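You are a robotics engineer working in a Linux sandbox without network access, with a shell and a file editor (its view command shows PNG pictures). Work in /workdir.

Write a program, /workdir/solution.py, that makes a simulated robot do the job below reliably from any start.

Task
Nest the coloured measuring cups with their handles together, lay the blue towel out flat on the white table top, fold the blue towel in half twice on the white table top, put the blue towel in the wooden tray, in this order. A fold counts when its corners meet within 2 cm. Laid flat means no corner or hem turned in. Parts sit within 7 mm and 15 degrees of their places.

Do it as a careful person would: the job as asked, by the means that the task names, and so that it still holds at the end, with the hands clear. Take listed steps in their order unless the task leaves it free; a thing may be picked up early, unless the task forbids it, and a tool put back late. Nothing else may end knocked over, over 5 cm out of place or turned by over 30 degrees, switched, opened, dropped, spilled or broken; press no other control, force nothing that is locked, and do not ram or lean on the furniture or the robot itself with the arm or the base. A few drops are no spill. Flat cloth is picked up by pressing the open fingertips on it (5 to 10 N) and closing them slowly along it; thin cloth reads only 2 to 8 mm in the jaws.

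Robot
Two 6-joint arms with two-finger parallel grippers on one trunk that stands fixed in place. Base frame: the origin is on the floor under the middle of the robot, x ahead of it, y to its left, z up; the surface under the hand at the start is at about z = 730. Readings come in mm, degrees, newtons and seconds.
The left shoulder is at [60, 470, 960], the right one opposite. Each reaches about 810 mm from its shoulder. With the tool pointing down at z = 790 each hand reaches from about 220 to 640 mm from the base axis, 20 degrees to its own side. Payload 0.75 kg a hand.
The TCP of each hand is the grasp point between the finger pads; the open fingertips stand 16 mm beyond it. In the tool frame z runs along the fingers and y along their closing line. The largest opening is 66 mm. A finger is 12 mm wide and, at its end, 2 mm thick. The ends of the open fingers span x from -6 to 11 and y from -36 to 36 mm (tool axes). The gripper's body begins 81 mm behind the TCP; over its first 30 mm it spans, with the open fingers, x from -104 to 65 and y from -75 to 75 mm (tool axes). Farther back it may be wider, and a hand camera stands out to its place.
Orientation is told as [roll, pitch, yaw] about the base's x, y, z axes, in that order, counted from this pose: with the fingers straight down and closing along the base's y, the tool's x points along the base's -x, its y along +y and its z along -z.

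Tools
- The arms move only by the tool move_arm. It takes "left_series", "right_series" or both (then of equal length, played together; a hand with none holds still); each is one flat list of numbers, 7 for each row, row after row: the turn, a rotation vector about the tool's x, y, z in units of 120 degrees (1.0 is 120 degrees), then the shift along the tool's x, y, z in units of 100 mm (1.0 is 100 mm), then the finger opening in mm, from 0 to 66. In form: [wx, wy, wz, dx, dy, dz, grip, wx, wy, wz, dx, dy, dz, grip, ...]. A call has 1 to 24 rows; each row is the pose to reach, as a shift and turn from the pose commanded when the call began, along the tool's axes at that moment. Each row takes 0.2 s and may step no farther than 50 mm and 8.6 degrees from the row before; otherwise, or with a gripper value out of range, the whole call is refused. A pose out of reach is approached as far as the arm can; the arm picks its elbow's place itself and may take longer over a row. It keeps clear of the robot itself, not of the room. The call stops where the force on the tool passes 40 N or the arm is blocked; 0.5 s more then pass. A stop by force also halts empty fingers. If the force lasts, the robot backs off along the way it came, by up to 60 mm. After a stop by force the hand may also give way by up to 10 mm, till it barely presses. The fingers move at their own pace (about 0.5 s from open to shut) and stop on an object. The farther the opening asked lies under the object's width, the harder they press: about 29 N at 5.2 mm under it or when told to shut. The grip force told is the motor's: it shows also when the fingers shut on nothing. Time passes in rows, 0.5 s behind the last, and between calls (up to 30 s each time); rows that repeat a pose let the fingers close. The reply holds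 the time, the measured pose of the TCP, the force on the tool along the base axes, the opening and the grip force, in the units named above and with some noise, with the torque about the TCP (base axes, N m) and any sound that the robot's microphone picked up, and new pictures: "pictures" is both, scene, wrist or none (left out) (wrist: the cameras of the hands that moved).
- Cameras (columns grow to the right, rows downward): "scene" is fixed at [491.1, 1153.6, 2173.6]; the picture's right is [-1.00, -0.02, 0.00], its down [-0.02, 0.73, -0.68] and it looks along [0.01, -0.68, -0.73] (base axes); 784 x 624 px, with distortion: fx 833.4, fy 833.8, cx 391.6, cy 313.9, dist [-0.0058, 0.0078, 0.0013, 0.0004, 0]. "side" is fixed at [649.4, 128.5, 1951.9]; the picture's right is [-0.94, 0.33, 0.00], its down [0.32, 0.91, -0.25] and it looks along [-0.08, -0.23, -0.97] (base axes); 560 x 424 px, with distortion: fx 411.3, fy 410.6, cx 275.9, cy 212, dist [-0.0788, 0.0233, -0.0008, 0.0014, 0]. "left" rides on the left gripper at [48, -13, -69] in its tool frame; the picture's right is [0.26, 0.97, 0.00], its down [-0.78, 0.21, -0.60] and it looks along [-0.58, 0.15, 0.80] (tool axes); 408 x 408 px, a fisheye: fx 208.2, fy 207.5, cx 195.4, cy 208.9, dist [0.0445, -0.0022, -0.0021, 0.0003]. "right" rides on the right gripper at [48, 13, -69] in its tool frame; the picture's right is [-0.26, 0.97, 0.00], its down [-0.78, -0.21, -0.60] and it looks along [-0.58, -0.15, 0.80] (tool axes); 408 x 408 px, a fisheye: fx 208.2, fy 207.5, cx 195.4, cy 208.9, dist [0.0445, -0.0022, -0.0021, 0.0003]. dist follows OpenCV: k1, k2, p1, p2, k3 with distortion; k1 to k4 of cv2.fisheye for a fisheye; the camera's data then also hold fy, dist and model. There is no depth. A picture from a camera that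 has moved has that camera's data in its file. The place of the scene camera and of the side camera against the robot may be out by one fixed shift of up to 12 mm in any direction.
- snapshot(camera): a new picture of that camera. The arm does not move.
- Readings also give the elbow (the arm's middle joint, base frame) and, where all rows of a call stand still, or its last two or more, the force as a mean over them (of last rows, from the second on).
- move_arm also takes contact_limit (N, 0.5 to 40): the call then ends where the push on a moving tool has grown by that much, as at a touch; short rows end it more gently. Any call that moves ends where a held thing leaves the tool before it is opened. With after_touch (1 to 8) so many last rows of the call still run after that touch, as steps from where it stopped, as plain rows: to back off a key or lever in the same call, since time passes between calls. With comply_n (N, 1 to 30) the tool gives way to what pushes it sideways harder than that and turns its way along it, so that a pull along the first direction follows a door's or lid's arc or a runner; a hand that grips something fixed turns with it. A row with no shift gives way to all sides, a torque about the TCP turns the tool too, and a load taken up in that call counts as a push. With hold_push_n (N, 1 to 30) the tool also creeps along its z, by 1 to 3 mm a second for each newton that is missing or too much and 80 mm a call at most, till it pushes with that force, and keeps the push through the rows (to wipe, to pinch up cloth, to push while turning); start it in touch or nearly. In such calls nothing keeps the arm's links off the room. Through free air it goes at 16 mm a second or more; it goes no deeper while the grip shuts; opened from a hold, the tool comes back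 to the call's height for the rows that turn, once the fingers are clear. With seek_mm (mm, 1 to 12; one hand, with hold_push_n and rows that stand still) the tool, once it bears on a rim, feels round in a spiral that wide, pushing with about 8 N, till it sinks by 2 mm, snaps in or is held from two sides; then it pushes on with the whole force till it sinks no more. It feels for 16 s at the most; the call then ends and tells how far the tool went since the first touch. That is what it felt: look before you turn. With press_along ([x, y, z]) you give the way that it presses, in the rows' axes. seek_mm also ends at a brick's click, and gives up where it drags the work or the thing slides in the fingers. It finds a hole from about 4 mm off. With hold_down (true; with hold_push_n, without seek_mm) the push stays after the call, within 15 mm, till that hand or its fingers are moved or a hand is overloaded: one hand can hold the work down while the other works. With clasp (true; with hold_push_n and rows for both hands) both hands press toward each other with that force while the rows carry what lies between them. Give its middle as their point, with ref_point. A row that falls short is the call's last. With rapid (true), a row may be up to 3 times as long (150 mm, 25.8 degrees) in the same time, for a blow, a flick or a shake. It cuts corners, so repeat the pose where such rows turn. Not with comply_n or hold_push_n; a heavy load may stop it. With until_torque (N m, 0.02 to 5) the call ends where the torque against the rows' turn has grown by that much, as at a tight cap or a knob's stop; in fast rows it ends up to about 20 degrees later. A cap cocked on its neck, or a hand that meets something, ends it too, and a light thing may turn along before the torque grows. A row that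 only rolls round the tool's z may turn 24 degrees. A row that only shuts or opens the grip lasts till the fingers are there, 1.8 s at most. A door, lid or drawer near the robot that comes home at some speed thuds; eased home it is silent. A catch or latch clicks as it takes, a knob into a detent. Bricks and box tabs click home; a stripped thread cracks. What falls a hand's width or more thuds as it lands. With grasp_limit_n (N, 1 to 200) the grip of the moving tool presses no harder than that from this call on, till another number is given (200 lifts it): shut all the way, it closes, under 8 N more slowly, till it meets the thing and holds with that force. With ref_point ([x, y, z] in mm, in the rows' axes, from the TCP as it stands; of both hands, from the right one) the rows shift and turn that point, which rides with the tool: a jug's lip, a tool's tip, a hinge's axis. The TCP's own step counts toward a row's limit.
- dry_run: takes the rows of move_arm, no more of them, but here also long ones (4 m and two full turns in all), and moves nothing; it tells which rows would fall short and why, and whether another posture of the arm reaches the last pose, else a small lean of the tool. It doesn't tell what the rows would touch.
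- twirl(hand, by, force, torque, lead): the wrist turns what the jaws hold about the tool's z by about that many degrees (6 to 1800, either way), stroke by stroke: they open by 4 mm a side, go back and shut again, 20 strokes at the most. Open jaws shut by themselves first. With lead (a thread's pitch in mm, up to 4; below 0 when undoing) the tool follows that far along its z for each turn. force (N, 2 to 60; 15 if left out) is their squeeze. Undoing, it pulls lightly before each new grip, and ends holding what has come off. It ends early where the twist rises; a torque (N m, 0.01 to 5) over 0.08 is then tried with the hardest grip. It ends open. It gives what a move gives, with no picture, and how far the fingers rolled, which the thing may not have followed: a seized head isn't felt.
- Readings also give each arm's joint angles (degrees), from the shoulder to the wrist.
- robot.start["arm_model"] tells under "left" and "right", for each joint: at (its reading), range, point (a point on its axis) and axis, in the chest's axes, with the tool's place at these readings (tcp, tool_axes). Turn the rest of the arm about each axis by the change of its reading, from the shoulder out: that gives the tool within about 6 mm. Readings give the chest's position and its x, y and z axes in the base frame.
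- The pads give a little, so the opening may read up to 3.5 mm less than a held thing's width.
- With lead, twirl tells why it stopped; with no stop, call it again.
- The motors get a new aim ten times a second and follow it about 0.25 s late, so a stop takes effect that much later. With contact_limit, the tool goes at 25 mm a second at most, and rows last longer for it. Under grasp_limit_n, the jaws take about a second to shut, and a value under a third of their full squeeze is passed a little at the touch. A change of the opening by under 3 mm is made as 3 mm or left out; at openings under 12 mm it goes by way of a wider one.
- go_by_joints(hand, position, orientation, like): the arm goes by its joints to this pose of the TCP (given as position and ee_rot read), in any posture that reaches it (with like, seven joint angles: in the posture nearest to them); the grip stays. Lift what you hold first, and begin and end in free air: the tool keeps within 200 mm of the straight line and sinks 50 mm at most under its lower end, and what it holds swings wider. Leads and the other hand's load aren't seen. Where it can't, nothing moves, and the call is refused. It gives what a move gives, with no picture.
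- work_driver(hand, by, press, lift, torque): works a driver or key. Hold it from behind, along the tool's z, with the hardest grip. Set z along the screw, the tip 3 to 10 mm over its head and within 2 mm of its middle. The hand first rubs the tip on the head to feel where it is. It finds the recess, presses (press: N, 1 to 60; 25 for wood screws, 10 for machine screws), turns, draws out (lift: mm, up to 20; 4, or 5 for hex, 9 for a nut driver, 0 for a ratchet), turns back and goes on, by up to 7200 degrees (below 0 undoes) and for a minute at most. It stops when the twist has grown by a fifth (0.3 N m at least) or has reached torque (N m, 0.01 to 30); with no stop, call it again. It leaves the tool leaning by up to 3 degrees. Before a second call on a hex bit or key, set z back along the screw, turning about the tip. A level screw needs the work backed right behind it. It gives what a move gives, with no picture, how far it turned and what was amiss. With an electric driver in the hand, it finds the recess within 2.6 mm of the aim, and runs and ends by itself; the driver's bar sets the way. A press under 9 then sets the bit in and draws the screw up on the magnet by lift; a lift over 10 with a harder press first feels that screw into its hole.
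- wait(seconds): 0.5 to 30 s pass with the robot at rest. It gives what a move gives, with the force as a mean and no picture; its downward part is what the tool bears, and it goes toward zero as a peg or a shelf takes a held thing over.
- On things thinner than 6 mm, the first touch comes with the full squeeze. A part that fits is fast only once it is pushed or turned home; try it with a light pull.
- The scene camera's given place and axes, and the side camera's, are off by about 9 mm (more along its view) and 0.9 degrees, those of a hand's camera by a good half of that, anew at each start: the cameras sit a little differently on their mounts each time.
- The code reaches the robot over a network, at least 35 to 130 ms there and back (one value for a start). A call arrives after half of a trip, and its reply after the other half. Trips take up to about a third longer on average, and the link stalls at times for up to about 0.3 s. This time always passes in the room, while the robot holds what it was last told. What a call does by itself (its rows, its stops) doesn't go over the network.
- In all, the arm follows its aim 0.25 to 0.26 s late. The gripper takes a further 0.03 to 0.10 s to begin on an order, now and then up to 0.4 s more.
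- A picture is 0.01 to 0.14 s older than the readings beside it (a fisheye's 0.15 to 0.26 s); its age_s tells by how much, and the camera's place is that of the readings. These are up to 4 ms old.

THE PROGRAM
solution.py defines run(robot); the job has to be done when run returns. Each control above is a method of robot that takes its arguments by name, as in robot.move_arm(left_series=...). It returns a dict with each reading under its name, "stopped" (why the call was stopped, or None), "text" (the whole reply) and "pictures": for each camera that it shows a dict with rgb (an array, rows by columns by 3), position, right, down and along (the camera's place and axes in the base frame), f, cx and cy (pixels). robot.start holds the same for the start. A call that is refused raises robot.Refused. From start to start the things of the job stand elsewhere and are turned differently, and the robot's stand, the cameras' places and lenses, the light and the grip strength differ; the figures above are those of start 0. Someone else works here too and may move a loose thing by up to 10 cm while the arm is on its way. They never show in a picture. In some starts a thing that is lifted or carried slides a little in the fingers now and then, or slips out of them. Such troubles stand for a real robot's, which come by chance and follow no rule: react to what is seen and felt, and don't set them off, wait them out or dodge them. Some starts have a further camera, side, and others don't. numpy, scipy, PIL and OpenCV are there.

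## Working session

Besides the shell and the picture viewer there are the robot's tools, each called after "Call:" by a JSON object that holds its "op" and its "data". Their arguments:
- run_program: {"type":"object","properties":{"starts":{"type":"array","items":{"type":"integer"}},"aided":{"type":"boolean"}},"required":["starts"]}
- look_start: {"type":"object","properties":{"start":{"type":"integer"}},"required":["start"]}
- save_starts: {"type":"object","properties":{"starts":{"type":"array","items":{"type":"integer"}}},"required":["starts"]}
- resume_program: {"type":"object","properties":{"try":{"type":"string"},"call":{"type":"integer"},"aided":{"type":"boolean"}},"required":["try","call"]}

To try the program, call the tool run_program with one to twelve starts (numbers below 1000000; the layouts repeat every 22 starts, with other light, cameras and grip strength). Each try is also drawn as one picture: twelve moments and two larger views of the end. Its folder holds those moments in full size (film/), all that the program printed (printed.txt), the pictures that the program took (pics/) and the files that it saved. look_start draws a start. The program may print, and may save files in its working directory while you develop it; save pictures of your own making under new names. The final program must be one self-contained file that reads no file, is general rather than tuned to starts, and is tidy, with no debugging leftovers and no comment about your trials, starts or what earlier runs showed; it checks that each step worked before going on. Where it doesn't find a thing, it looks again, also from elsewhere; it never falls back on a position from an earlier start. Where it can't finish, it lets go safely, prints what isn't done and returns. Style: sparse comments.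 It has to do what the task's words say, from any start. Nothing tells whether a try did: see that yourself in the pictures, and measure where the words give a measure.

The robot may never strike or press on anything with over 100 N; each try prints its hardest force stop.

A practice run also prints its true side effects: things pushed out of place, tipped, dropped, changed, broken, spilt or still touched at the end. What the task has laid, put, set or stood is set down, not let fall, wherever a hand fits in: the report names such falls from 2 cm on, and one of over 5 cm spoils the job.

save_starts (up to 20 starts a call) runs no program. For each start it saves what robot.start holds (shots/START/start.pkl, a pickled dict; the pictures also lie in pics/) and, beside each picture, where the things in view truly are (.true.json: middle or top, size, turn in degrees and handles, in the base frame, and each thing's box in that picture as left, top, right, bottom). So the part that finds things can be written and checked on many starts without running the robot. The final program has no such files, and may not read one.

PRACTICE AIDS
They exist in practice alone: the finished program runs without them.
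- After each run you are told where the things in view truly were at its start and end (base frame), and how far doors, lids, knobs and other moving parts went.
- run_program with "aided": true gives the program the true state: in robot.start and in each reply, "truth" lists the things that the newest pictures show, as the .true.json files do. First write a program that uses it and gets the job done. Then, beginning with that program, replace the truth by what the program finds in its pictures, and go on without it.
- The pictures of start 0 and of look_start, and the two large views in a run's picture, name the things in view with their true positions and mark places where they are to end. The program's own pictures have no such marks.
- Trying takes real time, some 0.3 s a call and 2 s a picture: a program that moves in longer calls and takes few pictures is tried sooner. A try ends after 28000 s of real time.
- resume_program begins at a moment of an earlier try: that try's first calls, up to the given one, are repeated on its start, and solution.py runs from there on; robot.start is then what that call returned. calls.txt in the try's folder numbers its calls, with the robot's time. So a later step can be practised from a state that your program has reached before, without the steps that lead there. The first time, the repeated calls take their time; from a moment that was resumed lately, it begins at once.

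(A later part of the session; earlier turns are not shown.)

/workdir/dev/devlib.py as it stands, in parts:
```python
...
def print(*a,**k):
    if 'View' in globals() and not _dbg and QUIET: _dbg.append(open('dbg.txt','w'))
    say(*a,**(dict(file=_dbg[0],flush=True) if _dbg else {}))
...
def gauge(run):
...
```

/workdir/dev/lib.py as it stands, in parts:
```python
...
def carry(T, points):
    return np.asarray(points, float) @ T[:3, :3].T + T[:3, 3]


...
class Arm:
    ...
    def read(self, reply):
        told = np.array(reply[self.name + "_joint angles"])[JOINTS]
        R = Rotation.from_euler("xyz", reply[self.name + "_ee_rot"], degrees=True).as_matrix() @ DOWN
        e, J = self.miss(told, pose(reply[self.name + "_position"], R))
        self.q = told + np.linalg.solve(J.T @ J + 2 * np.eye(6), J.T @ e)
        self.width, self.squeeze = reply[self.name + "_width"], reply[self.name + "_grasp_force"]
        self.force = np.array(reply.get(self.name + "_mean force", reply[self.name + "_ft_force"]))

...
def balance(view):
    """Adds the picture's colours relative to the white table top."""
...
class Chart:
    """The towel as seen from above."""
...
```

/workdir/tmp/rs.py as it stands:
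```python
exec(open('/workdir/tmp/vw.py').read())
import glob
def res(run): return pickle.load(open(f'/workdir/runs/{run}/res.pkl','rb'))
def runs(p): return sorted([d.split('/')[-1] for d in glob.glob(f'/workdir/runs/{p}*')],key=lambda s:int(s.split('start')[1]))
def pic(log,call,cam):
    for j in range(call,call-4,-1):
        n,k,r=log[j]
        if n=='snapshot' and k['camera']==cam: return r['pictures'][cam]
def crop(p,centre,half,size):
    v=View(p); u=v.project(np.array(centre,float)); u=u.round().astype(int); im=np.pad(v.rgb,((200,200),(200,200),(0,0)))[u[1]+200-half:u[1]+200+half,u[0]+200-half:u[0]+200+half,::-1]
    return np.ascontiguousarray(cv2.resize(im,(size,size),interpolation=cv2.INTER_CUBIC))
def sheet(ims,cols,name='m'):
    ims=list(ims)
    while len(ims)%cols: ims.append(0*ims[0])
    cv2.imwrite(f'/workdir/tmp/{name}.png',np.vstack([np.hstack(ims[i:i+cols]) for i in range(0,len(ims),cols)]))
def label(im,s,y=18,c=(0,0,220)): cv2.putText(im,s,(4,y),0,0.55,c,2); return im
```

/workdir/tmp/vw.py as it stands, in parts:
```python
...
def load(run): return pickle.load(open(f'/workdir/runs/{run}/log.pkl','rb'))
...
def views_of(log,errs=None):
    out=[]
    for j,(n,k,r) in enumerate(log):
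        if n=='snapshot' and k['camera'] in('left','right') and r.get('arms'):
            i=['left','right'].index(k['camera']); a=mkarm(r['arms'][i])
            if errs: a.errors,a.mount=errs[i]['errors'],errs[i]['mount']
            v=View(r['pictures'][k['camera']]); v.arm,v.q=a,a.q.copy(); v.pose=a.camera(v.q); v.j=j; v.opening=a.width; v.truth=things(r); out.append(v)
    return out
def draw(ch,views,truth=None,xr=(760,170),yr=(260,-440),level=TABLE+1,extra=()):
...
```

View /workdir/tmp/m.png

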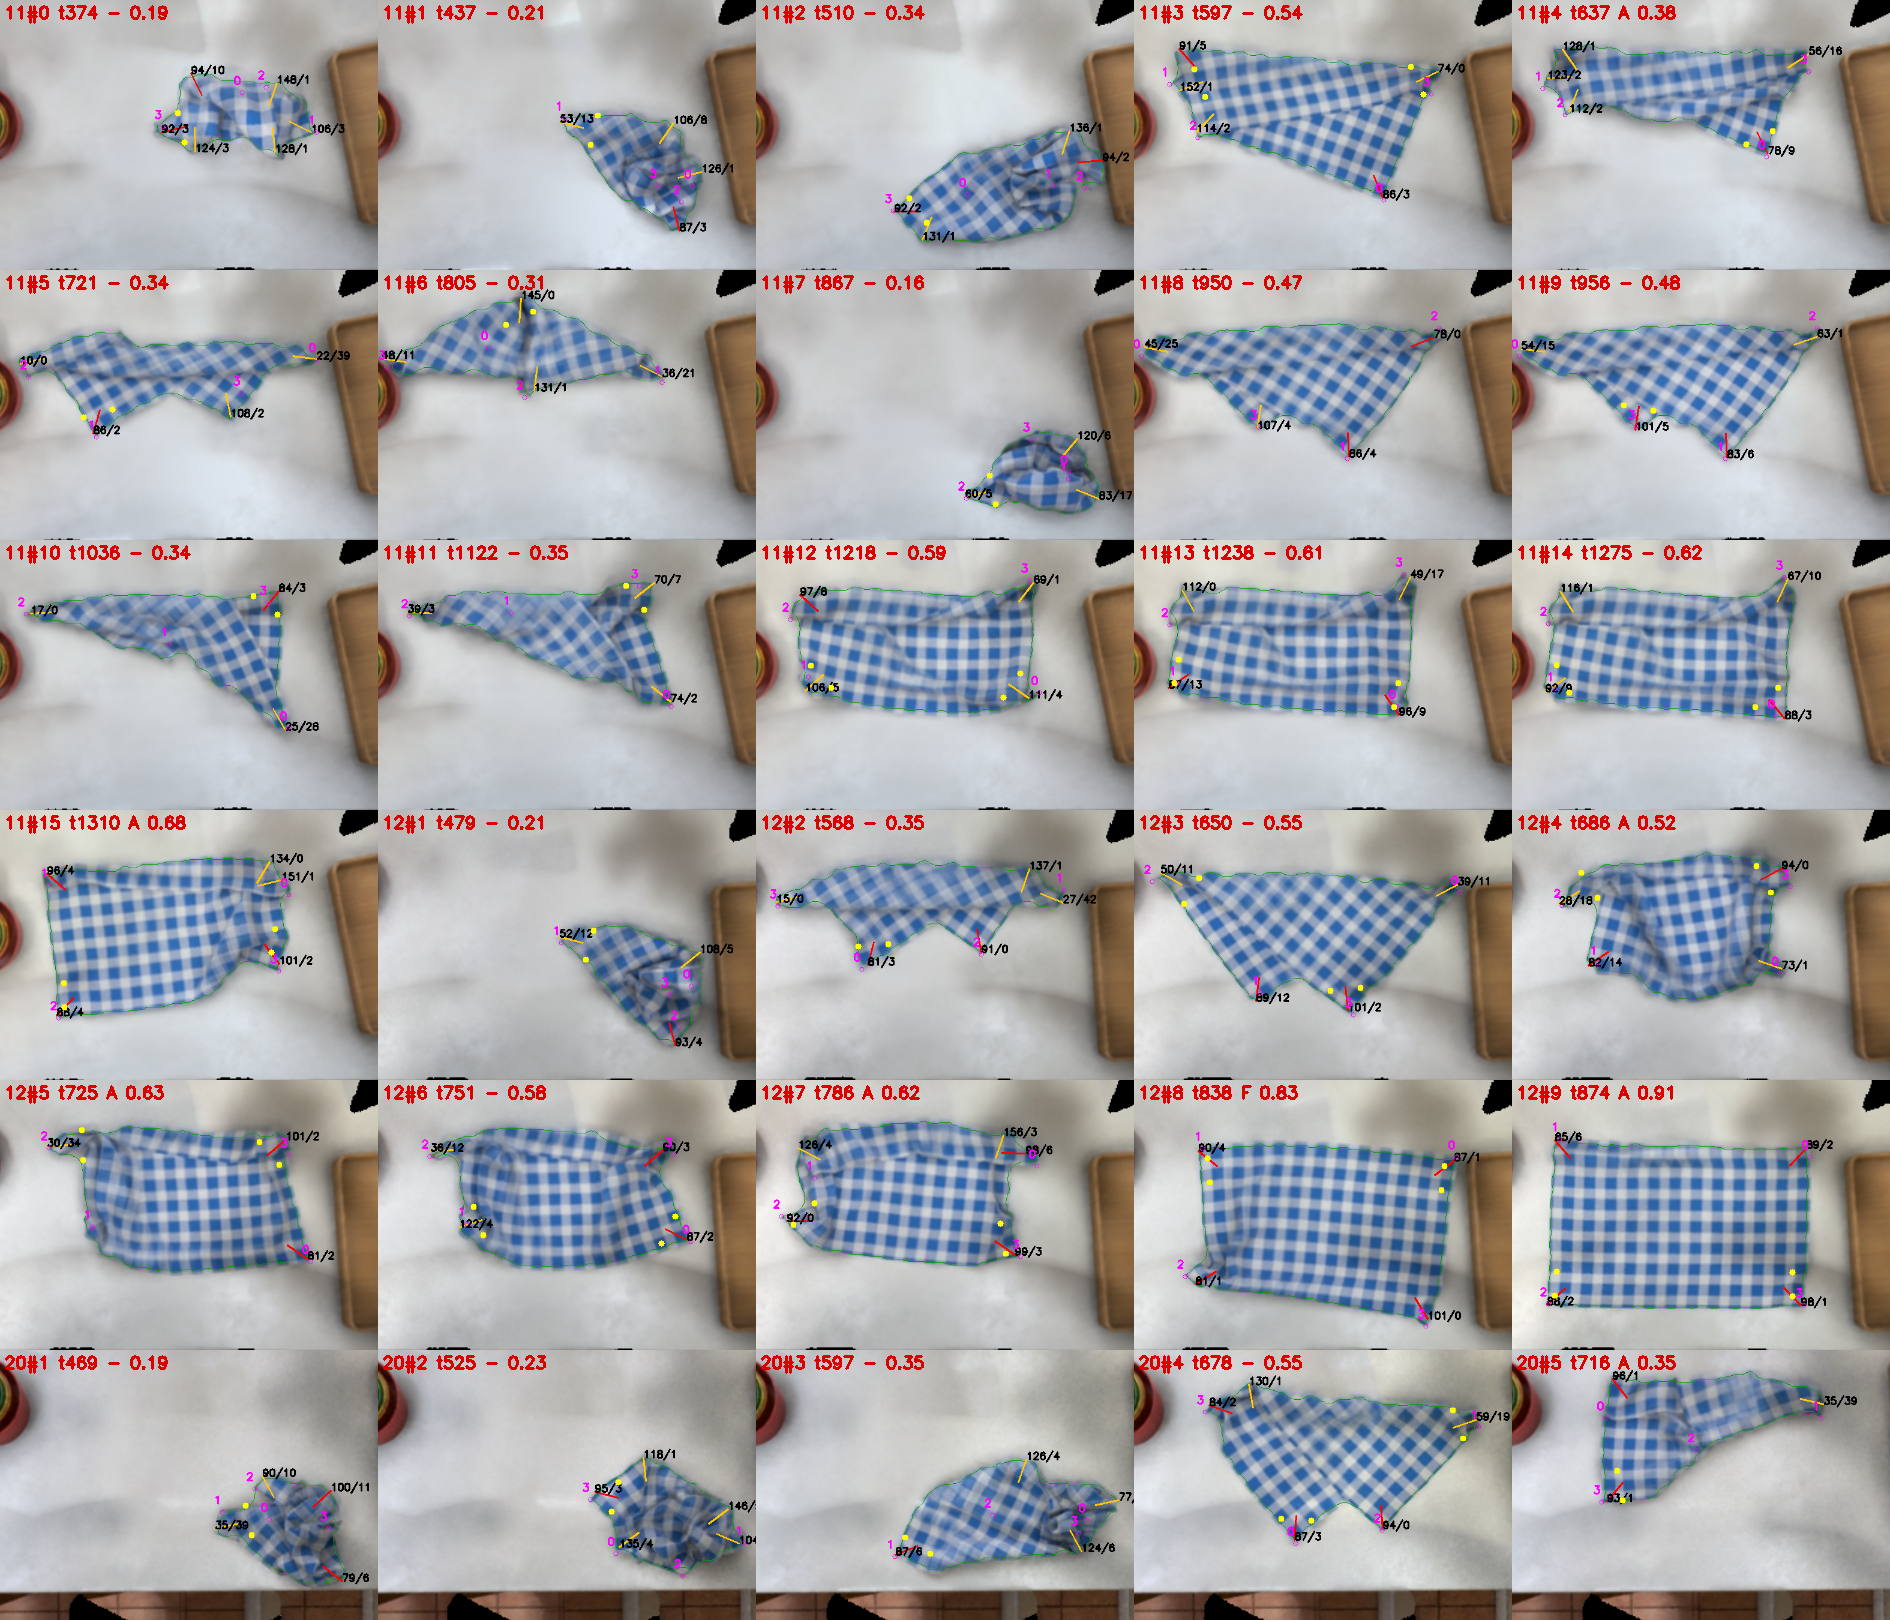

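```bash
cd /workdir && cat > tmp/f1.py <<'E'
exec(open('/workdir/tmp/rs.py').read())
ims=[]
for run in runs(sys.argv[1]):
    R=res(run); log=None; G=None
    for i,r in enumerate(R):
        if r['label']!=sys.argv[2]: continue
        log=log or load(run); G=gauge(run); print(run,r.get('shift'),r['box'][:,:2].round().tolist())
        for x in R[i:i+7]:
            if x['o']: print('  ',x['label'],x.get('w'),carry(G,x['o']['own_corners']).round().astype(int).tolist(),np.round(x.get('tips',0)).tolist())
            for lab,cam in (('shut','left'),('shut','right'),('hanging','scene'),('landed','scene')):
                if x['label']==lab:
                    p=pic(log,x['call'],cam); ims.append(label(crop(p,np.mean(x['tips'],0)*[1,1,0]+[0 if lab=='hanging' else 90,0,790],120,360) if cam=='scene' else cv2.resize(np.ascontiguousarray(p['rgb'][40:380,30:370,::-1]),(360,360)),run[9:]+lab))
            if x['label']=='scan':
                V=[balance(v) for v in views_of(log) if x['call']-8<=v.j<=x['call']]; ims.append(draw(Chart(V),V,carry(G,x['o']['own_corners']),xr=(630,270),yr=(90,-270))); break
sheet(ims,5)
E
python3 tmp/f1.py 049 fold1
```

```text
049_start13 2 [[316.0, 116.0], [287.0, -300.0], [567.0, -327.0], [600.0, 102.0]]
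   touch [49.9, 49.6] [[276, -301, 731], [310, 119, 731], [600, 103, 733], [565, -327, 746]] [[320.0, -96.0, 737.0], [567.0, -113.0, 735.0]]
   shut [2.8, 2.8] [[285, -288, 731], [309, 98, 731], [603, 83, 731], [573, -305, 746]] [[321.0, -98.0, 736.0], [569.0, -113.0, 734.0]]
   lifted [2.8, 2.8] [[284, -284, 731], [310, 94, 731], [602, 77, 731], [572, -302, 747]] [[321.0, -95.0, 773.0], [565.0, -116.0, 768.0]]
   hanging [2.8, 2.8] [[643, 25, 747], [647, 28, 759], [615, -252, 753], [556, -231, 756]] [[626.0, 10.0, 951.0], [590.0, -235.0, 952.0]]
   landed [2.8, 2.8] [[570, 46, 731], [574, 43, 732], [536, -250, 732], [534, -245, 731]] [[372.0, 44.0, 741.0], [339.0, -198.0, 740.0]]
   scan None [[570, 46, 731], [574, 43, 732], [536, -250, 732], [534, -245, 731]] 0
049_start18 5 [[283.0, 139.0], [257.0, -289.0], [541.0, -311.0], [568.0, 114.0]]
   touch [50.0, 49.4] [[546, -316, 731], [577, 113, 733], [283, 137, 735], [256, -288, 743]] [[288.0, -83.0, 736.0], [537.0, -101.0, 735.0]]
   shut [3.0, 3.2] [[553, -294, 731], [574, 93, 733], [281, 112, 736], [259, -274, 733]] [[289.0, -84.0, 735.0], [539.0, -102.0, 735.0]]
   lifted [2.7, 2.2] [[548, -291, 731], [574, 84, 733], [283, 108, 736], [257, -267, 733]] [[287.0, -81.0, 772.0], [536.0, -102.0, 773.0]]
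   hanging [3.0, 2.2] [[564, -252, 755], [617, -256, 757], [646, 26, 759], [632, 24, 755]] [[624.0, 9.0, 954.0], [589.0, -237.0, 954.0]]
   landed [2.7, 2.2] [[531, -253, 731], [535, -247, 734], [571, 44, 738], [570, 39, 731]] [[372.0, 44.0, 742.0], [338.0, -200.0, 742.0]]
   scan None [[531, -253, 731], [535, -247, 734], [571, 44, 738], [570, 39, 731]] 0
049_start19 7 [[300.0, 138.0], [278.0, -282.0], [562.0, -300.0], [585.0, 128.0]]
   touch [49.9, 49.6] [[586, 136, 731], [567, -299, 731], [273, -280, 731], [294, 146, 733]] [[308.0, -82.0, 737.0], [556.0, -91.0, 735.0]]
   shut [4.8, 4.9] [[595, 104, 731], [577, -264, 731], [282, -262, 731], [304, 128, 732]] [[309.0, -84.0, 736.0], [558.0, -91.0, 735.0]]
   lifted [2.3, 2.4] [[597, 99, 731], [570, -264, 731], [277, -251, 731], [307, 127, 732]] [[306.0, -80.0, 773.0], [553.0, -94.0, 767.0]]
   hanging [2.3, 2.4] [[594, -264, 744], [547, -237, 781], [633, 25, 769], [641, 23, 742]] [[623.0, 7.0, 954.0], [588.0, -236.0, 951.0]]
   landed [2.4, 2.4] [[530, -264, 731], [503, -244, 731], [545, 47, 738], [590, 24, 731]] [[374.0, 42.0, 742.0], [338.0, -199.0, 741.0]]
   scan None [[531, -264, 731], [503, -244, 731], [545, 47, 738], [590, 24, 731]] 0
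```

View /workdir/tmp/m.png

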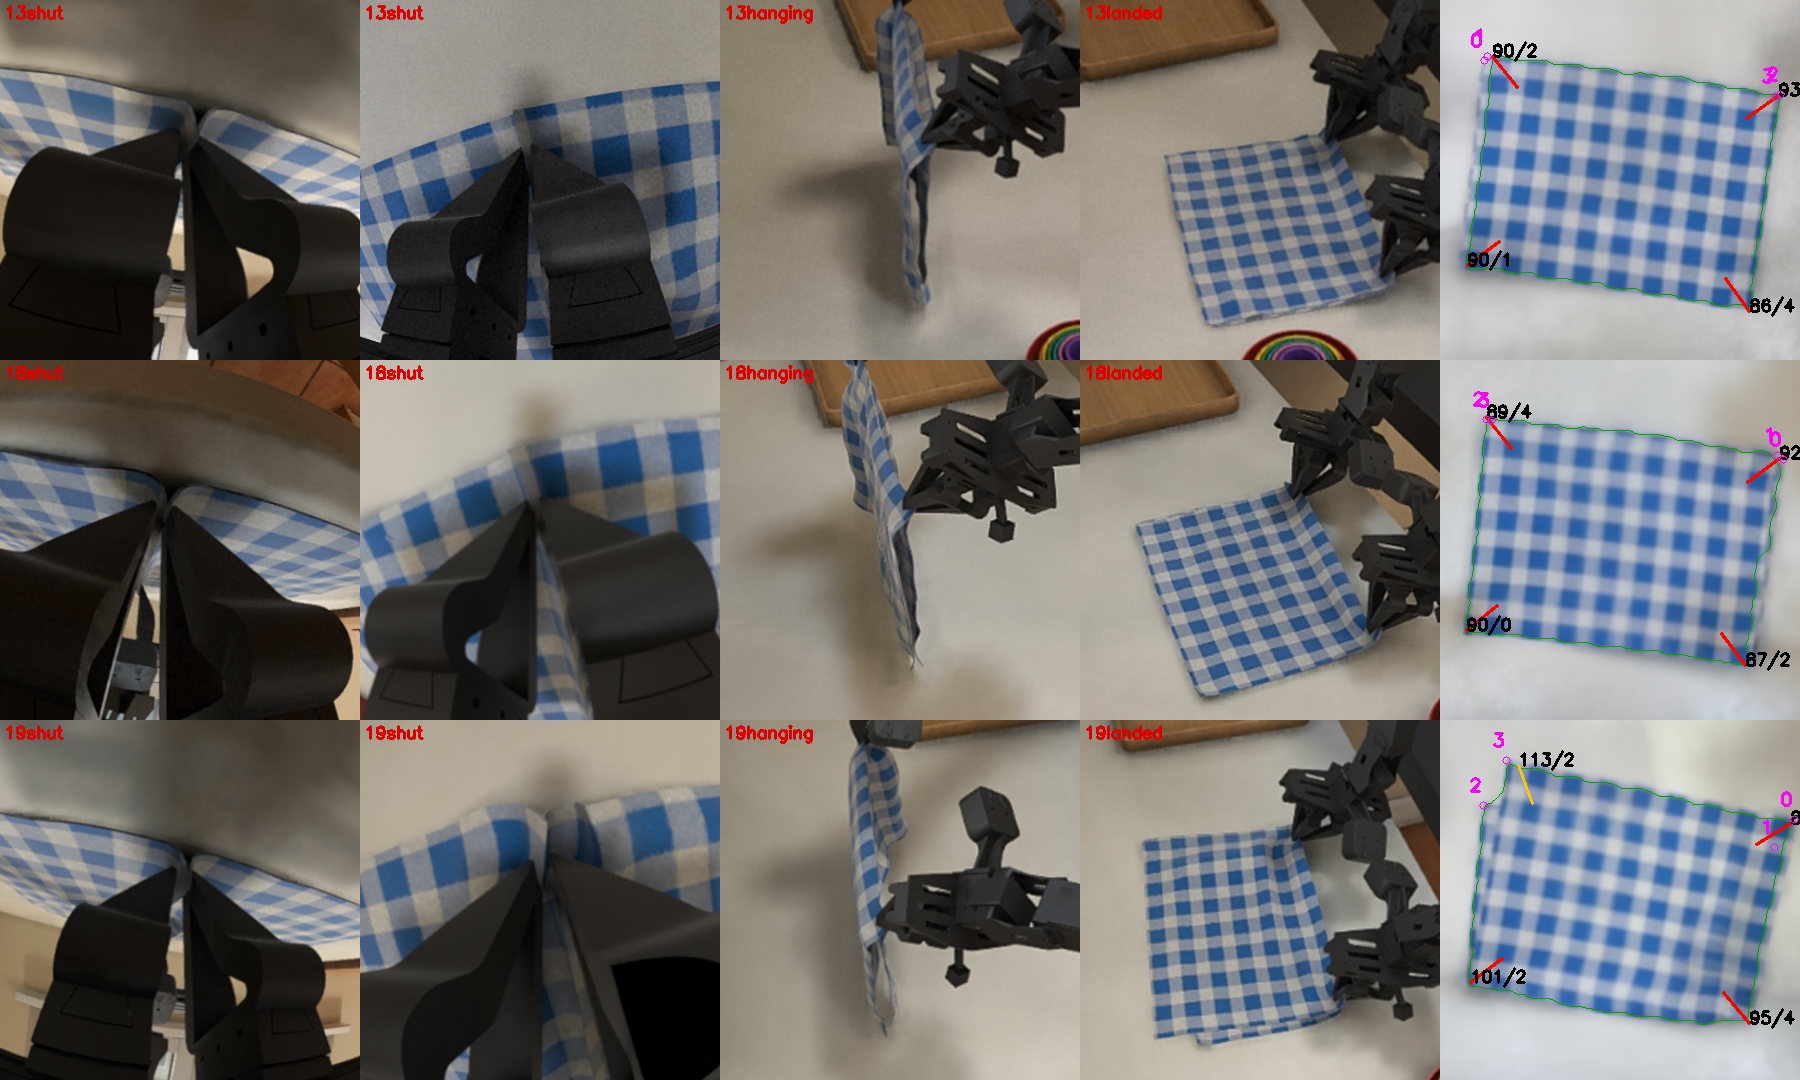

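```bash
cd /workdir && for r in 036 037 038 039 040 041 042 043; do echo "== $r"; cut -c1-200 runs/${r}_start0/printed.txt | grep -v "^   left" | tail -7; done; cat dev/e16.py | cut -c1-200; cat dev/e17.py | cut -c1-200
```

```text
== 036
    left [496.9  97.1 878.8] err [-1.4 -0.9 -3.4] w 3.6 g 28.7 f [-0.7  0.4 -3.7]; right [585.6 -54.1 879.6] err [-0.4 -0.6 -0.9] w 4.4 g 29.1 f [-8.5 -6.  -0.4];
up call 449 [[585, -78, 751], [584, -75, 752], [601, -66, 752], [613, -53, 761]] open 0.07 top 895.0 
   meet 0-3 [-28. -25. -10.] 1-2 [-17.  -9.   0.] 0-1 [ 1. -3. -1.] 3-2 [12. 13.  9.]
    left [338.6   3.9 745.7] err [ 0.9 -1.2  1.7] w 3.6 g 29.5 f [-2.   6.1  2.1]; right [ 427.4 -144.4  744.4] err [1.6 1.5 1.9] w 5.2 g 28.9 f [2.7 1.5 3.5];
released call 459 [[544, -101, 731], [546, -94, 732], [549, -92, 733], [548, -96, 737]] open 0.27 top 747.0 
   meet 0-3 [-4. -5. -6.] 1-2 [-3. -2. -1.] 0-1 [-2. -7. -1.] 3-2 [-1. -4.  4.]
wall 232 pics 14 sim 91
== 037
                      ~~~~~~~~^^^^^^^^^^^^^^^^^^^^^^^^^^^^^^^^^^^^^^^^^^^^^^^^^^^^^^^^^^^^^^^^^^^^^^^^^^^^
  File "solution.py", line 351, in move
    self.follow({arm: targets}, **pace)
    ~~~~~~~~~~~^^^^^^^^^^^^^^^^^^^^^^^^
  File "solution.py", line 345, in follow
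    raise Trouble(f"the {arm.name} hand cannot reach {T[:3, 3].round()}")
<run_path>.Trouble: the right hand cannot reach [453. -29. 894.]
== 038
    ~~~~~~~~~^^^^^^^^^^^^^^^^^^^^^^^^^^^^^^^^^^^^^^^^^^^^^^^^^^^^^^
  File "solution.py", line 330, in send
    self.check_stop(arms)
    ~~~~~~~~~~~~~~~^^^^^^
  File "solution.py", line 298, in check_stop
    raise Trouble(f"move stopped: {reason}")
<run_path>.Trouble: move stopped: stopped in row 3 (right hand): the force on the tool passed its limit at 40 N (the readings are from after the stop); the commanded pose is now the measured one
== 039
   meet 0-3 [-17.  29. -12.] 1-2 [-7. -1.  0.] 0-1 [ -6.   2. -11.] 3-2 [  4. -28.   1.]
    left [296.4 333.1 986.8] err [-1.4  1.8  1.2] w 65.8 g 0.0 f [ 0.8 -1.4 -1.4]; right [ 551.4 -521.   745.8] err [0.7 0.1 2.8] w 3.1 g 23.1 f [ 1.8 -0.9  2.9];
down call 489 [[623, -396, 750], [627, -398, 746], [629, -397, 748], [646, -423, 742]] open 0.21 top 784.0 
   meet 0-3 [-23.  27.   8.] 1-2 [-2. -1. -2.] 0-1 [-4.  2.  4.] 3-2 [ 17. -26.  -6.]
released call 495 [[619, -396, 750], [626, -397, 744], [633, -397, 745], [648, -423, 739]] open 0.22 top 782.0 
   meet 0-3 [-29.  27.  11.] 1-2 [-7. -0. -1.] 0-1 [-7.  1.  6.] 3-2 [ 15. -26.  -6.]
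wall 135 pics 24 sim 39
== 040
   meet 0-3 [ -3.   9. -13.] 1-2 [ 1.  4. -8.] 0-1 [-6.  4.  3.] 3-2 [-2. -1.  8.]
    left [296.2 333.2 987. ] err [-1.6  1.9  1.5] w 65.8 g 0.1 f [ 2.4 -1.  -0.4]; right [ 485.  -543.6  751.7] err [ 1.8 -0.7  2.9] w 3.9 g 27.1 f [2.2 1.  4.7];
down call 485 [[478, -536, 752], [484, -539, 748], [484, -546, 755], [482, -549, 762]] open 0.24 top 777.0 
   meet 0-3 [ -4.  13. -10.] 1-2 [-0.  7. -7.] 0-1 [-6.  3.  4.] 3-2 [-2. -3.  7.]
released call 491 [[469, -548, 746], [478, -551, 740], [466, -569, 748], [463, -568, 748]] open 0.25 top 761.0 
   meet 0-3 [ 6. 20. -2.] 1-2 [12. 18. -8.] 0-1 [-9.  3.  6.] 3-2 [-3.  1.  0.]
wall 104 pics 14 sim 45
== 041
   meet 0-3 [-29. -59.  -2.] 1-2 [-18. -54.  -7.] 0-1 [ -5. -20.  11.] 3-2 [  6. -15.   6.]
    left [296.4 333.7 987.4] err [-1.4  2.4  1.9] w 65.8 g 0.1 f [ 1.3 -0.9 -0.4]; right [ 476.  -549.1  751.6] err [ 1.3 -0.8  2.8] w 3.1 g 29.5 f [1.1 0.5 3.5];
down call 485 [[659, -495, 737], [671, -464, 737], [635, -419, 741], [645, -433, 744]] open 0.22 top 786.0 
   meet 0-3 [ 14. -62.  -7.] 1-2 [ 36. -45.  -4.] 0-1 [-12. -31.   0.] 3-2 [ 10. -14.   3.]
released call 491 [[659, -495, 737], [671, -464, 737], [635, -419, 737], [645, -432, 742]] open 0.23 top 787.0 
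   meet 0-3 [ 14. -63.  -5.] 1-2 [ 36. -45.   0.] 0-1 [-12. -31.   0.] 3-2 [ 10. -13.   5.]
wall 126 pics 19 sim 44
== 042
                                                       ~~~~~~~~^^^^^^^^^^^^^^^^^^^^^^^^^^^^^^^^^^^^^^^^^^^
  File "solution.py", line 351, in move
    self.follow({arm: targets}, **pace)
    ~~~~~~~~~~~^^^^^^^^^^^^^^^^^^^^^^^^
  File "solution.py", line 345, in follow
    raise Trouble(f"the {arm.name} hand cannot reach {T[:3, 3].round()}")
<run_path>.Trouble: the right hand cannot reach [ 608. -243.  776.]
== 043
    left [296.4 333.6 987.4] err [-1.4  2.3  1.9] w 65.8 g 0.1 f [ 0.9 -0.7 -0.9]; right [ 474.1 -550.9  743.5] err [4.1 0.8 4.9] w 4.4 g 5.1 f [-6.9  2.9  6.7];
down call 474 [[551, -405, 737], [471, -547, 747], [476, -554, 754], [480, -558, 761]] open 0.24 top 794.0 
    left [296.4 333.7 987.6] err [-1.4  2.5  2.1] w 65.8 g 0.0 f [ 1.   0.2 -1.1]; right [ 457.8 -564.5  742.6] err [3.1 0.1 2.3] w 45.5 g 0.0 f [-1.   1.1 -1.8];
open call 480 [[550, -406, 737], [462, -553, 739], [461, -562, 744], [459, -565, 750]] open 0.25 top 793.0 
released call 485 [[550, -406, 737], [462, -553, 739], [461, -562, 744], [459, -564, 750]] open 0.25 top 793.0 
183
wall 153 pics 12 sim 43

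def run(robot):
    rec=Rec(robot)
    try:
        rig=resume(rec,'036_start0',459); G=gauge('010_start0'); L,R=rig.arms
        c=tw(rec,G,'c'); d=heading(30); E=at(c.mean(0),TABLE)-140*d+107*heading(120); park(rig,L)
        pin=E+54*d; P={R:scoop_pose(pin,d,-60,66)}
        hover(rig,P); alight(rig,P,66); shots(rig,'right'); ws=np.linspace(66,0,14)[1:]
        stroke(rig,R,[shifted(scoop_pose(pin,d,-60,max(w,6)),UP*2) for w in ws],ws,4); report(rig); shots(rig,'right'); e=tw(rec,G,'shut'); print('   moved',(e-c).round().tolist())
        def way(pts,**k): rig.move(R,*[easy(R,fingertips(at(p,TABLE+z),yaw,lean,yaw+90)) for p,z,yaw,lean in pts],**k)
        E=pin; T=carry(G,(555,-499,0)); n=heading(87); Z=T-73*n
        way([(E,12,-60,20),(E-10*d,50,-60,20)],step=15); report(rig); shots(rig,'right','scene'); meets(tw(rec,G,'up'))
        way([(E+(-35,-40,0),70,-40,20),(E+(-30,-110,0),80,-10,20),(E+(20,-190,0),90,15,20),(Z+235*n-20*heading(0),100,12,20)],step=20); shots(rig,'right','scene'); meets(tw(rec,G,'before'))
        way([(Z+190*n,110,0,20),(Z+110*n,100,-3,20)],step=20); shots(rig,'right','scene'); meets(tw(rec,G,'over'))
        way([(Z+s*n,z+6,-3,r) for s,z,r in ((75,60,15),(52,14,12),(50,6,10))],step=15); report(rig); shots(rig,'right','scene'); meets(tw(rec,G,'down'))
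        rig.fingers([R],40,10); rig.move(R,shifted(R.wanted(),-10*n+UP*20),shifted(R.wanted(),-10*n+UP*70),step=15)
        R.grip=OPEN; way([(T-40*heading(0),200,0,0)]); shots(rig,'right'); c=tw(rec,G,'released'); meets(c)
    finally: rec.save()

def run(robot):
    rec=Rec(robot)
    try:
        rig=resume(rec,'036_start0',459); G=gauge('010_start0'); L,R=rig.arms
        c=tw(rec,G,'c'); d=heading(165); O=at(c.mean(0),TABLE); park(rig,L)
        depth=36; w0=55; pin=O+depth*d; P={R:scoop_pose(pin,d,75,w0,lean=28)}
        hover(rig,P); alight(rig,P,w0); ws=np.linspace(w0,0,12)[1:]
        stroke(rig,R,[shifted(scoop_pose(pin,d,75,max(w,6),top=12,lean=28),UP*2) for w in ws],ws,4); report(rig); shots(rig,'right'); e=tw(rec,G,'shut')
        def way(pts,**k): rig.move(R,*[easy(R,fingertips(at(p,TABLE+z),yaw,lean,yaw+90)) for p,z,yaw,lean in pts],**k)
        E=pin; T=carry(G,(555,-499,0)); n=heading(33); S=T+145*n
        way([(E,12,75,10),(E+10*d,60,75,5),(E+60*d,170,75,0),(E+70*d+(0,-30,0),260,70,0),(S,280,-50,0)],step=25); tw(rec,G,'over')
        way([(S-s*n,z+6,-50,r) for s,z,r in ((0,240,0),(15,221,5),(50,207,10),(100,172,15),(170,98,15),(232,22,15))],step=15)
        pin=at(S-240*n,TABLE+6); d=heading(40); T0=scoop_pose(pin,d,-50,6,top=12); rig.move(R,shifted(T0,UP*8),shifted(T0,UP*4),shifted(T0,UP*2)); report(rig); tw(rec,G,'down'); shots(rig,'right')
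        ws=np.arange(11,47,5.); stroke(rig,R,[shifted(scoop_pose(pin,d,-50,w,top=12),UP*2) for w in ws],ws,2); report(rig); shots(rig,'right'); tw(rec,G,'open'); rise(rig,[R])
        R.grip=OPEN; way([(T-40*heading(0),200,0,0)]); shots(rig,'right'); c=tw(rec,G,'released'); print(spread4(c))
    finally: rec.save()
```

```bash
cd /workdir && for r in 031 032 033 034 035 036; do echo "== $r"; grep -v "^   meet" runs/${r}_start0/printed.txt | sed 's/err \[[^]]*\]//g; s/ f \[[^]]*\]//g' | cut -c1-150 | tail -16; done; for s in 10 17 6; do grep -A3 "   fold" runs/046_start$s/dbg.txt | cut -c1-120 | tail -4; done
```

```text
== 031
c call 455 [[447, 120, 732], [449, -312, 732], [447, -314, 731], [442, 121, 731]] open 0.52 top 744.0 
first call 460 [[441, 106, 732], [441, -294, 732], [440, -295, 731], [437, 109, 731]] open 0.46 top 773.0 
   moved [[-6.0, -14.0, 0.0], [-8.0, 18.0, 0.0], [-7.0, 19.0, 0.0], [-5.0, -12.0, 0.0]]
again call 466 [[441, 106, 732], [441, -294, 732], [440, -295, 731], [437, 109, 731]] open 0.47 top 765.0 
   moved [[-6.0, -14.0, 0.0], [-8.0, 18.0, 0.0], [-7.0, 19.0, 0.0], [-5.0, -12.0, 0.0]]
    left [295.4 332.8 983.8]  w 66.0 g 0.0; right [379.3 -94.3 733.5]  w 2.9 g 28.6;
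second call 470 [[433, 90, 733], [425, -265, 733], [423, -272, 731], [429, 96, 731]] open 0.41 top 783.0 
   moved [[-14.0, -30.0, 1.0], [-23.0, 47.0, 1.0], [-23.0, 42.0, 0.0], [-13.0, -25.0, 0.0]]
lifting call 475 [[432, 59, 732], [414, -236, 733], [412, -243, 731], [428, 64, 731]] open 0.34 top 857.0 
    left [295.2 333.  984.1]  w 66.0 g 0.2; right [378.  -96.9 928.7]  w 2.9 g 29.3;
up call 480 [[427, -74, 744], [398, -117, 749], [400, -105, 734], [405, -76, 731]] open 0.08 top 971.0 
    left [295.4 333.1 984.4]  w 66.0 g 0.0; right [ 420.7 -193.4  748.7]  w 2.9 g 29.2;
down call 486 [[462, 2, 731], [444, -47, 733], [441, -6, 731], [440, 4, 731]] open 0.25 top 779.0 
released call 493 [[463, 2, 731], [444, -47, 733], [442, -6, 731], [440, 4, 731]] open 0.26 top 761.0 
wall 234 pics 30 sim 49
== 032
c call 494 [[463, 2, 731], [444, -47, 733], [442, -6, 731], [440, 4, 731]] open 0.26 top 761.0 
    left [295.8 332.2 985.4]  w 66.0 g 0.1; right [ 439.8 -195.   734.8]  w 4.7 g 29.1;
shut call 503 [[470, -26, 731], [448, -60, 733], [443, -23, 731], [443, -14, 731]] open 0.23 top 774.0 
   moved [[7.0, -28.0, 0.0], [4.0, -13.0, 0.0], [1.0, -17.0, 0.0], [3.0, -18.0, 0.0]]
    left [295.6 332.3 985.6]  w 66.0 g 0.0; right [429.4 -99.5 990. ]  w 3.6 g 29.4;
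up call 508 [[481, -81, 823], [449, -117, 819], [455, -86, 808], [448, -85, 809]] open 0.07 top 1028.0 
over call 513 [[713, -547, 817], [682, -499, 807], [720, -526, 801], [724, -515, 803]] open 0.1 top 1014.0 
    left [295.6 332.6 986.4]  w 66.0 g 0.0; right [ 456.5 -498.5  759. ]  w 3.4 g 28.9;
down call 519 [[624, -549, 737], [630, -497, 749], [635, -516, 746], [637, -513, 748]] open 0.23 top 787.0 
released call 525 [[624, -550, 737], [630, -497, 748], [635, -516, 745], [637, -513, 747]] open 0.24 top 780.0 
wall 239 pics 26 sim 43
== 033
    left [396.8 115.2 737.5]  w 2.9 g 5.3; right [ 318.8 -261.3  742.7]  w 2.6 g 7.0;
released call 440 [[530, 111, 732], [442, -312, 732], [439, -313, 731], [527, 113, 731]] open 0.52 top 743.0 
168.25548460283125 [414.7 -86.  730. ]
[np.float64(555.2811757592928), np.float64(571.3015559750976)]
    left [355.9 -75.5 736.2]  w 66.0 g 0.0; right [475.  -96.6 735. ]  w 66.0 g 0.0;
    left [356.2 -74.8 736. ]  w 3.1 g 29.2; right [474.  -98.1 735.3]  w 11.2 g 29.0;
shut call 447 [[532, 82, 731], [443, -294, 732], [440, -295, 731], [527, 87, 731]] open 0.47 top 751.0 
   moved [[2.0, -29.0, 1.0], [1.0, 18.0, 2.0], [1.0, 18.0, 1.0], [0.0, -26.0, 1.0]]
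    left [355.3 -74.2 813. ]  w 3.1 g 29.2; right [474.2 -99.3 809.8]  w 11.2 g 28.7;
lifting call 453 [[534, 42, 731], [446, -264, 732], [443, -265, 731], [527, 51, 731]] open 0.4 top 828.0 
    left [514.6 100.8 954.8]  w 3.1 g 29.0; right [599.2  17.6 953.9]  w 11.2 g 29.4;
up call 459 [[618, -3, 776], [601, 12, 753], [538, 33, 731], [546, 69, 731]] open 0.08 top 969.0 
    left [357.3 -58.7 745.5]  w 3.1 g 28.8; right [ 441.9 -142.7  740.6]  w 11.2 g 29.3;
down call 465 [[594, -33, 731], [525, -22, 731], [545, 37, 731], [543, 69, 746]] open 0.3 top 761.0 
released call 472 [[594, -33, 731], [525, -22, 731], [545, 37, 731], [543, 69, 747]] open 0.31 top 761.0 
wall 337 pics 34 sim 73
== 034
c call 441 [[530, 111, 732], [442, -312, 732], [439, -313, 731], [527, 113, 731]] open 0.52 top 743.0 
168.25548460283125 [410.8 -85.2 730. ]
first call 445 [[527, 88, 732], [448, -291, 732], [445, -291, 731], [524, 90, 731]] open 0.47 top 751.0 
   moved [[-3.0, -23.0, 2.0], [6.0, 21.0, 2.0], [6.0, 22.0, 1.0], [-3.0, -23.0, 1.0]]
STOP stopped in row 9 (right hand): the held thing left the tool;
    left [356.5 -75.7 736. ]  w 3.1 g 29.3; right [467.5 -93.9 734.1]  w 4.4 g 29.0;
shut call 457 [[531, 59, 732], [442, -278, 732], [440, -279, 731], [528, 61, 731]] open 0.43 top 766.0 
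   moved [[1.0, -52.0, 2.0], [1.0, 34.0, 2.0], [2.0, 34.0, 1.0], [1.0, -52.0, 1.0]]
    left [518.   97.8 946.1]  w 2.9 g 28.7; right [596.2  19.2 944.3]  w 4.2 g 29.7;
up call 463 [[634, 1, 797], [592, 26, 747], [594, 25, 745], [631, 0, 784]] open 0.08 top 970.0 
    left [359.8 -60.4 744.7]  w 2.9 g 28.8; right [ 440.  -138.6  740.3]  w 4.9 g 29.3;
down call 469 [[584, -51, 731], [529, -20, 737], [566, 6, 748], [581, -46, 731]] open 0.28 top 768.0 
released call 476 [[585, -51, 731], [530, -20, 737], [566, 6, 748], [581, -46, 731]] open 0.3 top 752.0 
wall 147 pics 18 sim 45
== 035
flat call 425 [[613, 108, 731], [556, -318, 731], [264, -279, 734], [324, 146, 732]] open 1.0 top 737.0 
   sides [430, 294, 429, 292] diag 520 519
[np.float64(543.9385891673604), np.float64(555.5054195291174)]
    left [315.4 -70.5 735.5]  w 2.3 g 29.2; right [ 564.9 -102.5  735.1]  w 2.3 g 28.8;
shut call 429 [[616, 85, 731], [558, -300, 731], [266, -259, 734], [325, 126, 732]] open 0.91 top 749.0 
   moved [[3.0, -23.0, 1.0], [2.0, 18.0, 1.0], [2.0, 20.0, 4.0], [1.0, -20.0, 2.0]]
    left [604.6  17.2 948.3]  w 2.3 g 29.1; right [ 569.1 -232.7  946.9]  w 2.1 g 29.5;
up call 434 [[576, -245, 747], [578, -252, 752], [602, 34, 746], [632, 34, 755]] open 0.08 top 963.0 
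    left [372.5  49.8 742. ]  w 2.3 g 29.3; right [ 337.4 -198.6  741.8]  w 2.1 g 28.8;
released call 443 [[534, -242, 741], [501, -229, 744], [568, 45, 731], [571, 42, 742]] open 0.51 top 753.0 
wall 120 pics 8 sim 51
== 036
   moved [[4.0, -23.0, 1.0], [3.0, 21.0, 1.0], [4.0, 20.0, 4.0], [3.0, -17.0, 1.0]]
    left [623.9  15.1 953.8]  w 2.9 g 4.2; right [ 587.5 -236.   951.5]  w 2.1 g 28.6;
up call 428 [[598, -253, 754], [596, -257, 755], [635, 28, 751], [668, 26, 762]] open 0.09 top 966.0 
    left [372.1  49.1 742.6]  w 2.9 g 4.9; right [ 337.9 -198.8  742.5]  w 2.3 g 28.8;
released call 437 [[535, -250, 733], [530, -249, 731], [569, 43, 731], [573, 41, 735]] open 0.52 top 744.0 
172.5726976281245 [445.8 -90.1 730. ]
[np.float64(566.9809357350526), np.float64(545.3125754086041)]
STOP stopped in row 15 (left hand): the held thing left the tool;
    left [359.3 -80.1 736.4]  w 3.6 g 29.1; right [ 533.5 -101.2  736.9]  w 4.7 g 28.9;
shut call 444 [[539, -232, 733], [535, -231, 731], [567, 23, 731], [571, 20, 734]] open 0.45 top 754.0 
   moved [[4.0, 18.0, 3.0], [5.0, 18.0, 1.0], [-2.0, -20.0, 1.0], [-2.0, -21.0, 4.0]]
    left [496.9  97.1 878.8]  w 3.6 g 28.7; right [585.6 -54.1 879.6]  w 4.4 g 29.1;
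up call 449 [[585, -78, 751], [584, -75, 752], [601, -66, 752], [613, -53, 761]] open 0.07 top 895.0 
    left [338.6   3.9 745.7]  w 3.6 g 29.5; right [ 427.4 -144.4  744.4]  w 5.2 g 28.9;
released call 459 [[544, -101, 731], [546, -94, 732], [549, -92, 733], [548, -96, 737]] open 0.27 top 747.0 
wall 232 pics 14 sim 91
   fold [450.7 -90.6 730. ] 172 177 dict_values([36, 22])
STOP stopped in row 15 (right hand): the held thing left the tool
   shut [(3.3, 33.0), (4.0, 33.1)]
   box [217.9 152.2 220.7 143.5] 10.0 [0.9, 0.92, 0.94, 0.88]
   fold [446.7 -89.9 730. ] 169 171 dict_values([36, 20])
STOP stopped in row 11 (right hand): the held thing left the tool
STOP stopped in row 4 (right hand): the held thing left the tool;
   shut [(6.7, 22.1), (3.4, 32.7)]
   fold [445.4 -88.6 730. ] 171 171 dict_values([36, 20])
STOP stopped in row 15 (left hand): the held thing left the tool;
   shut [(3.6, 33.1), (10.9, 33.0)]
## FAILED the crease did not come up between the fingers 673 976 open 0.49 top 750.0 sides (16, 280, 8, 291) diag (291, 
```

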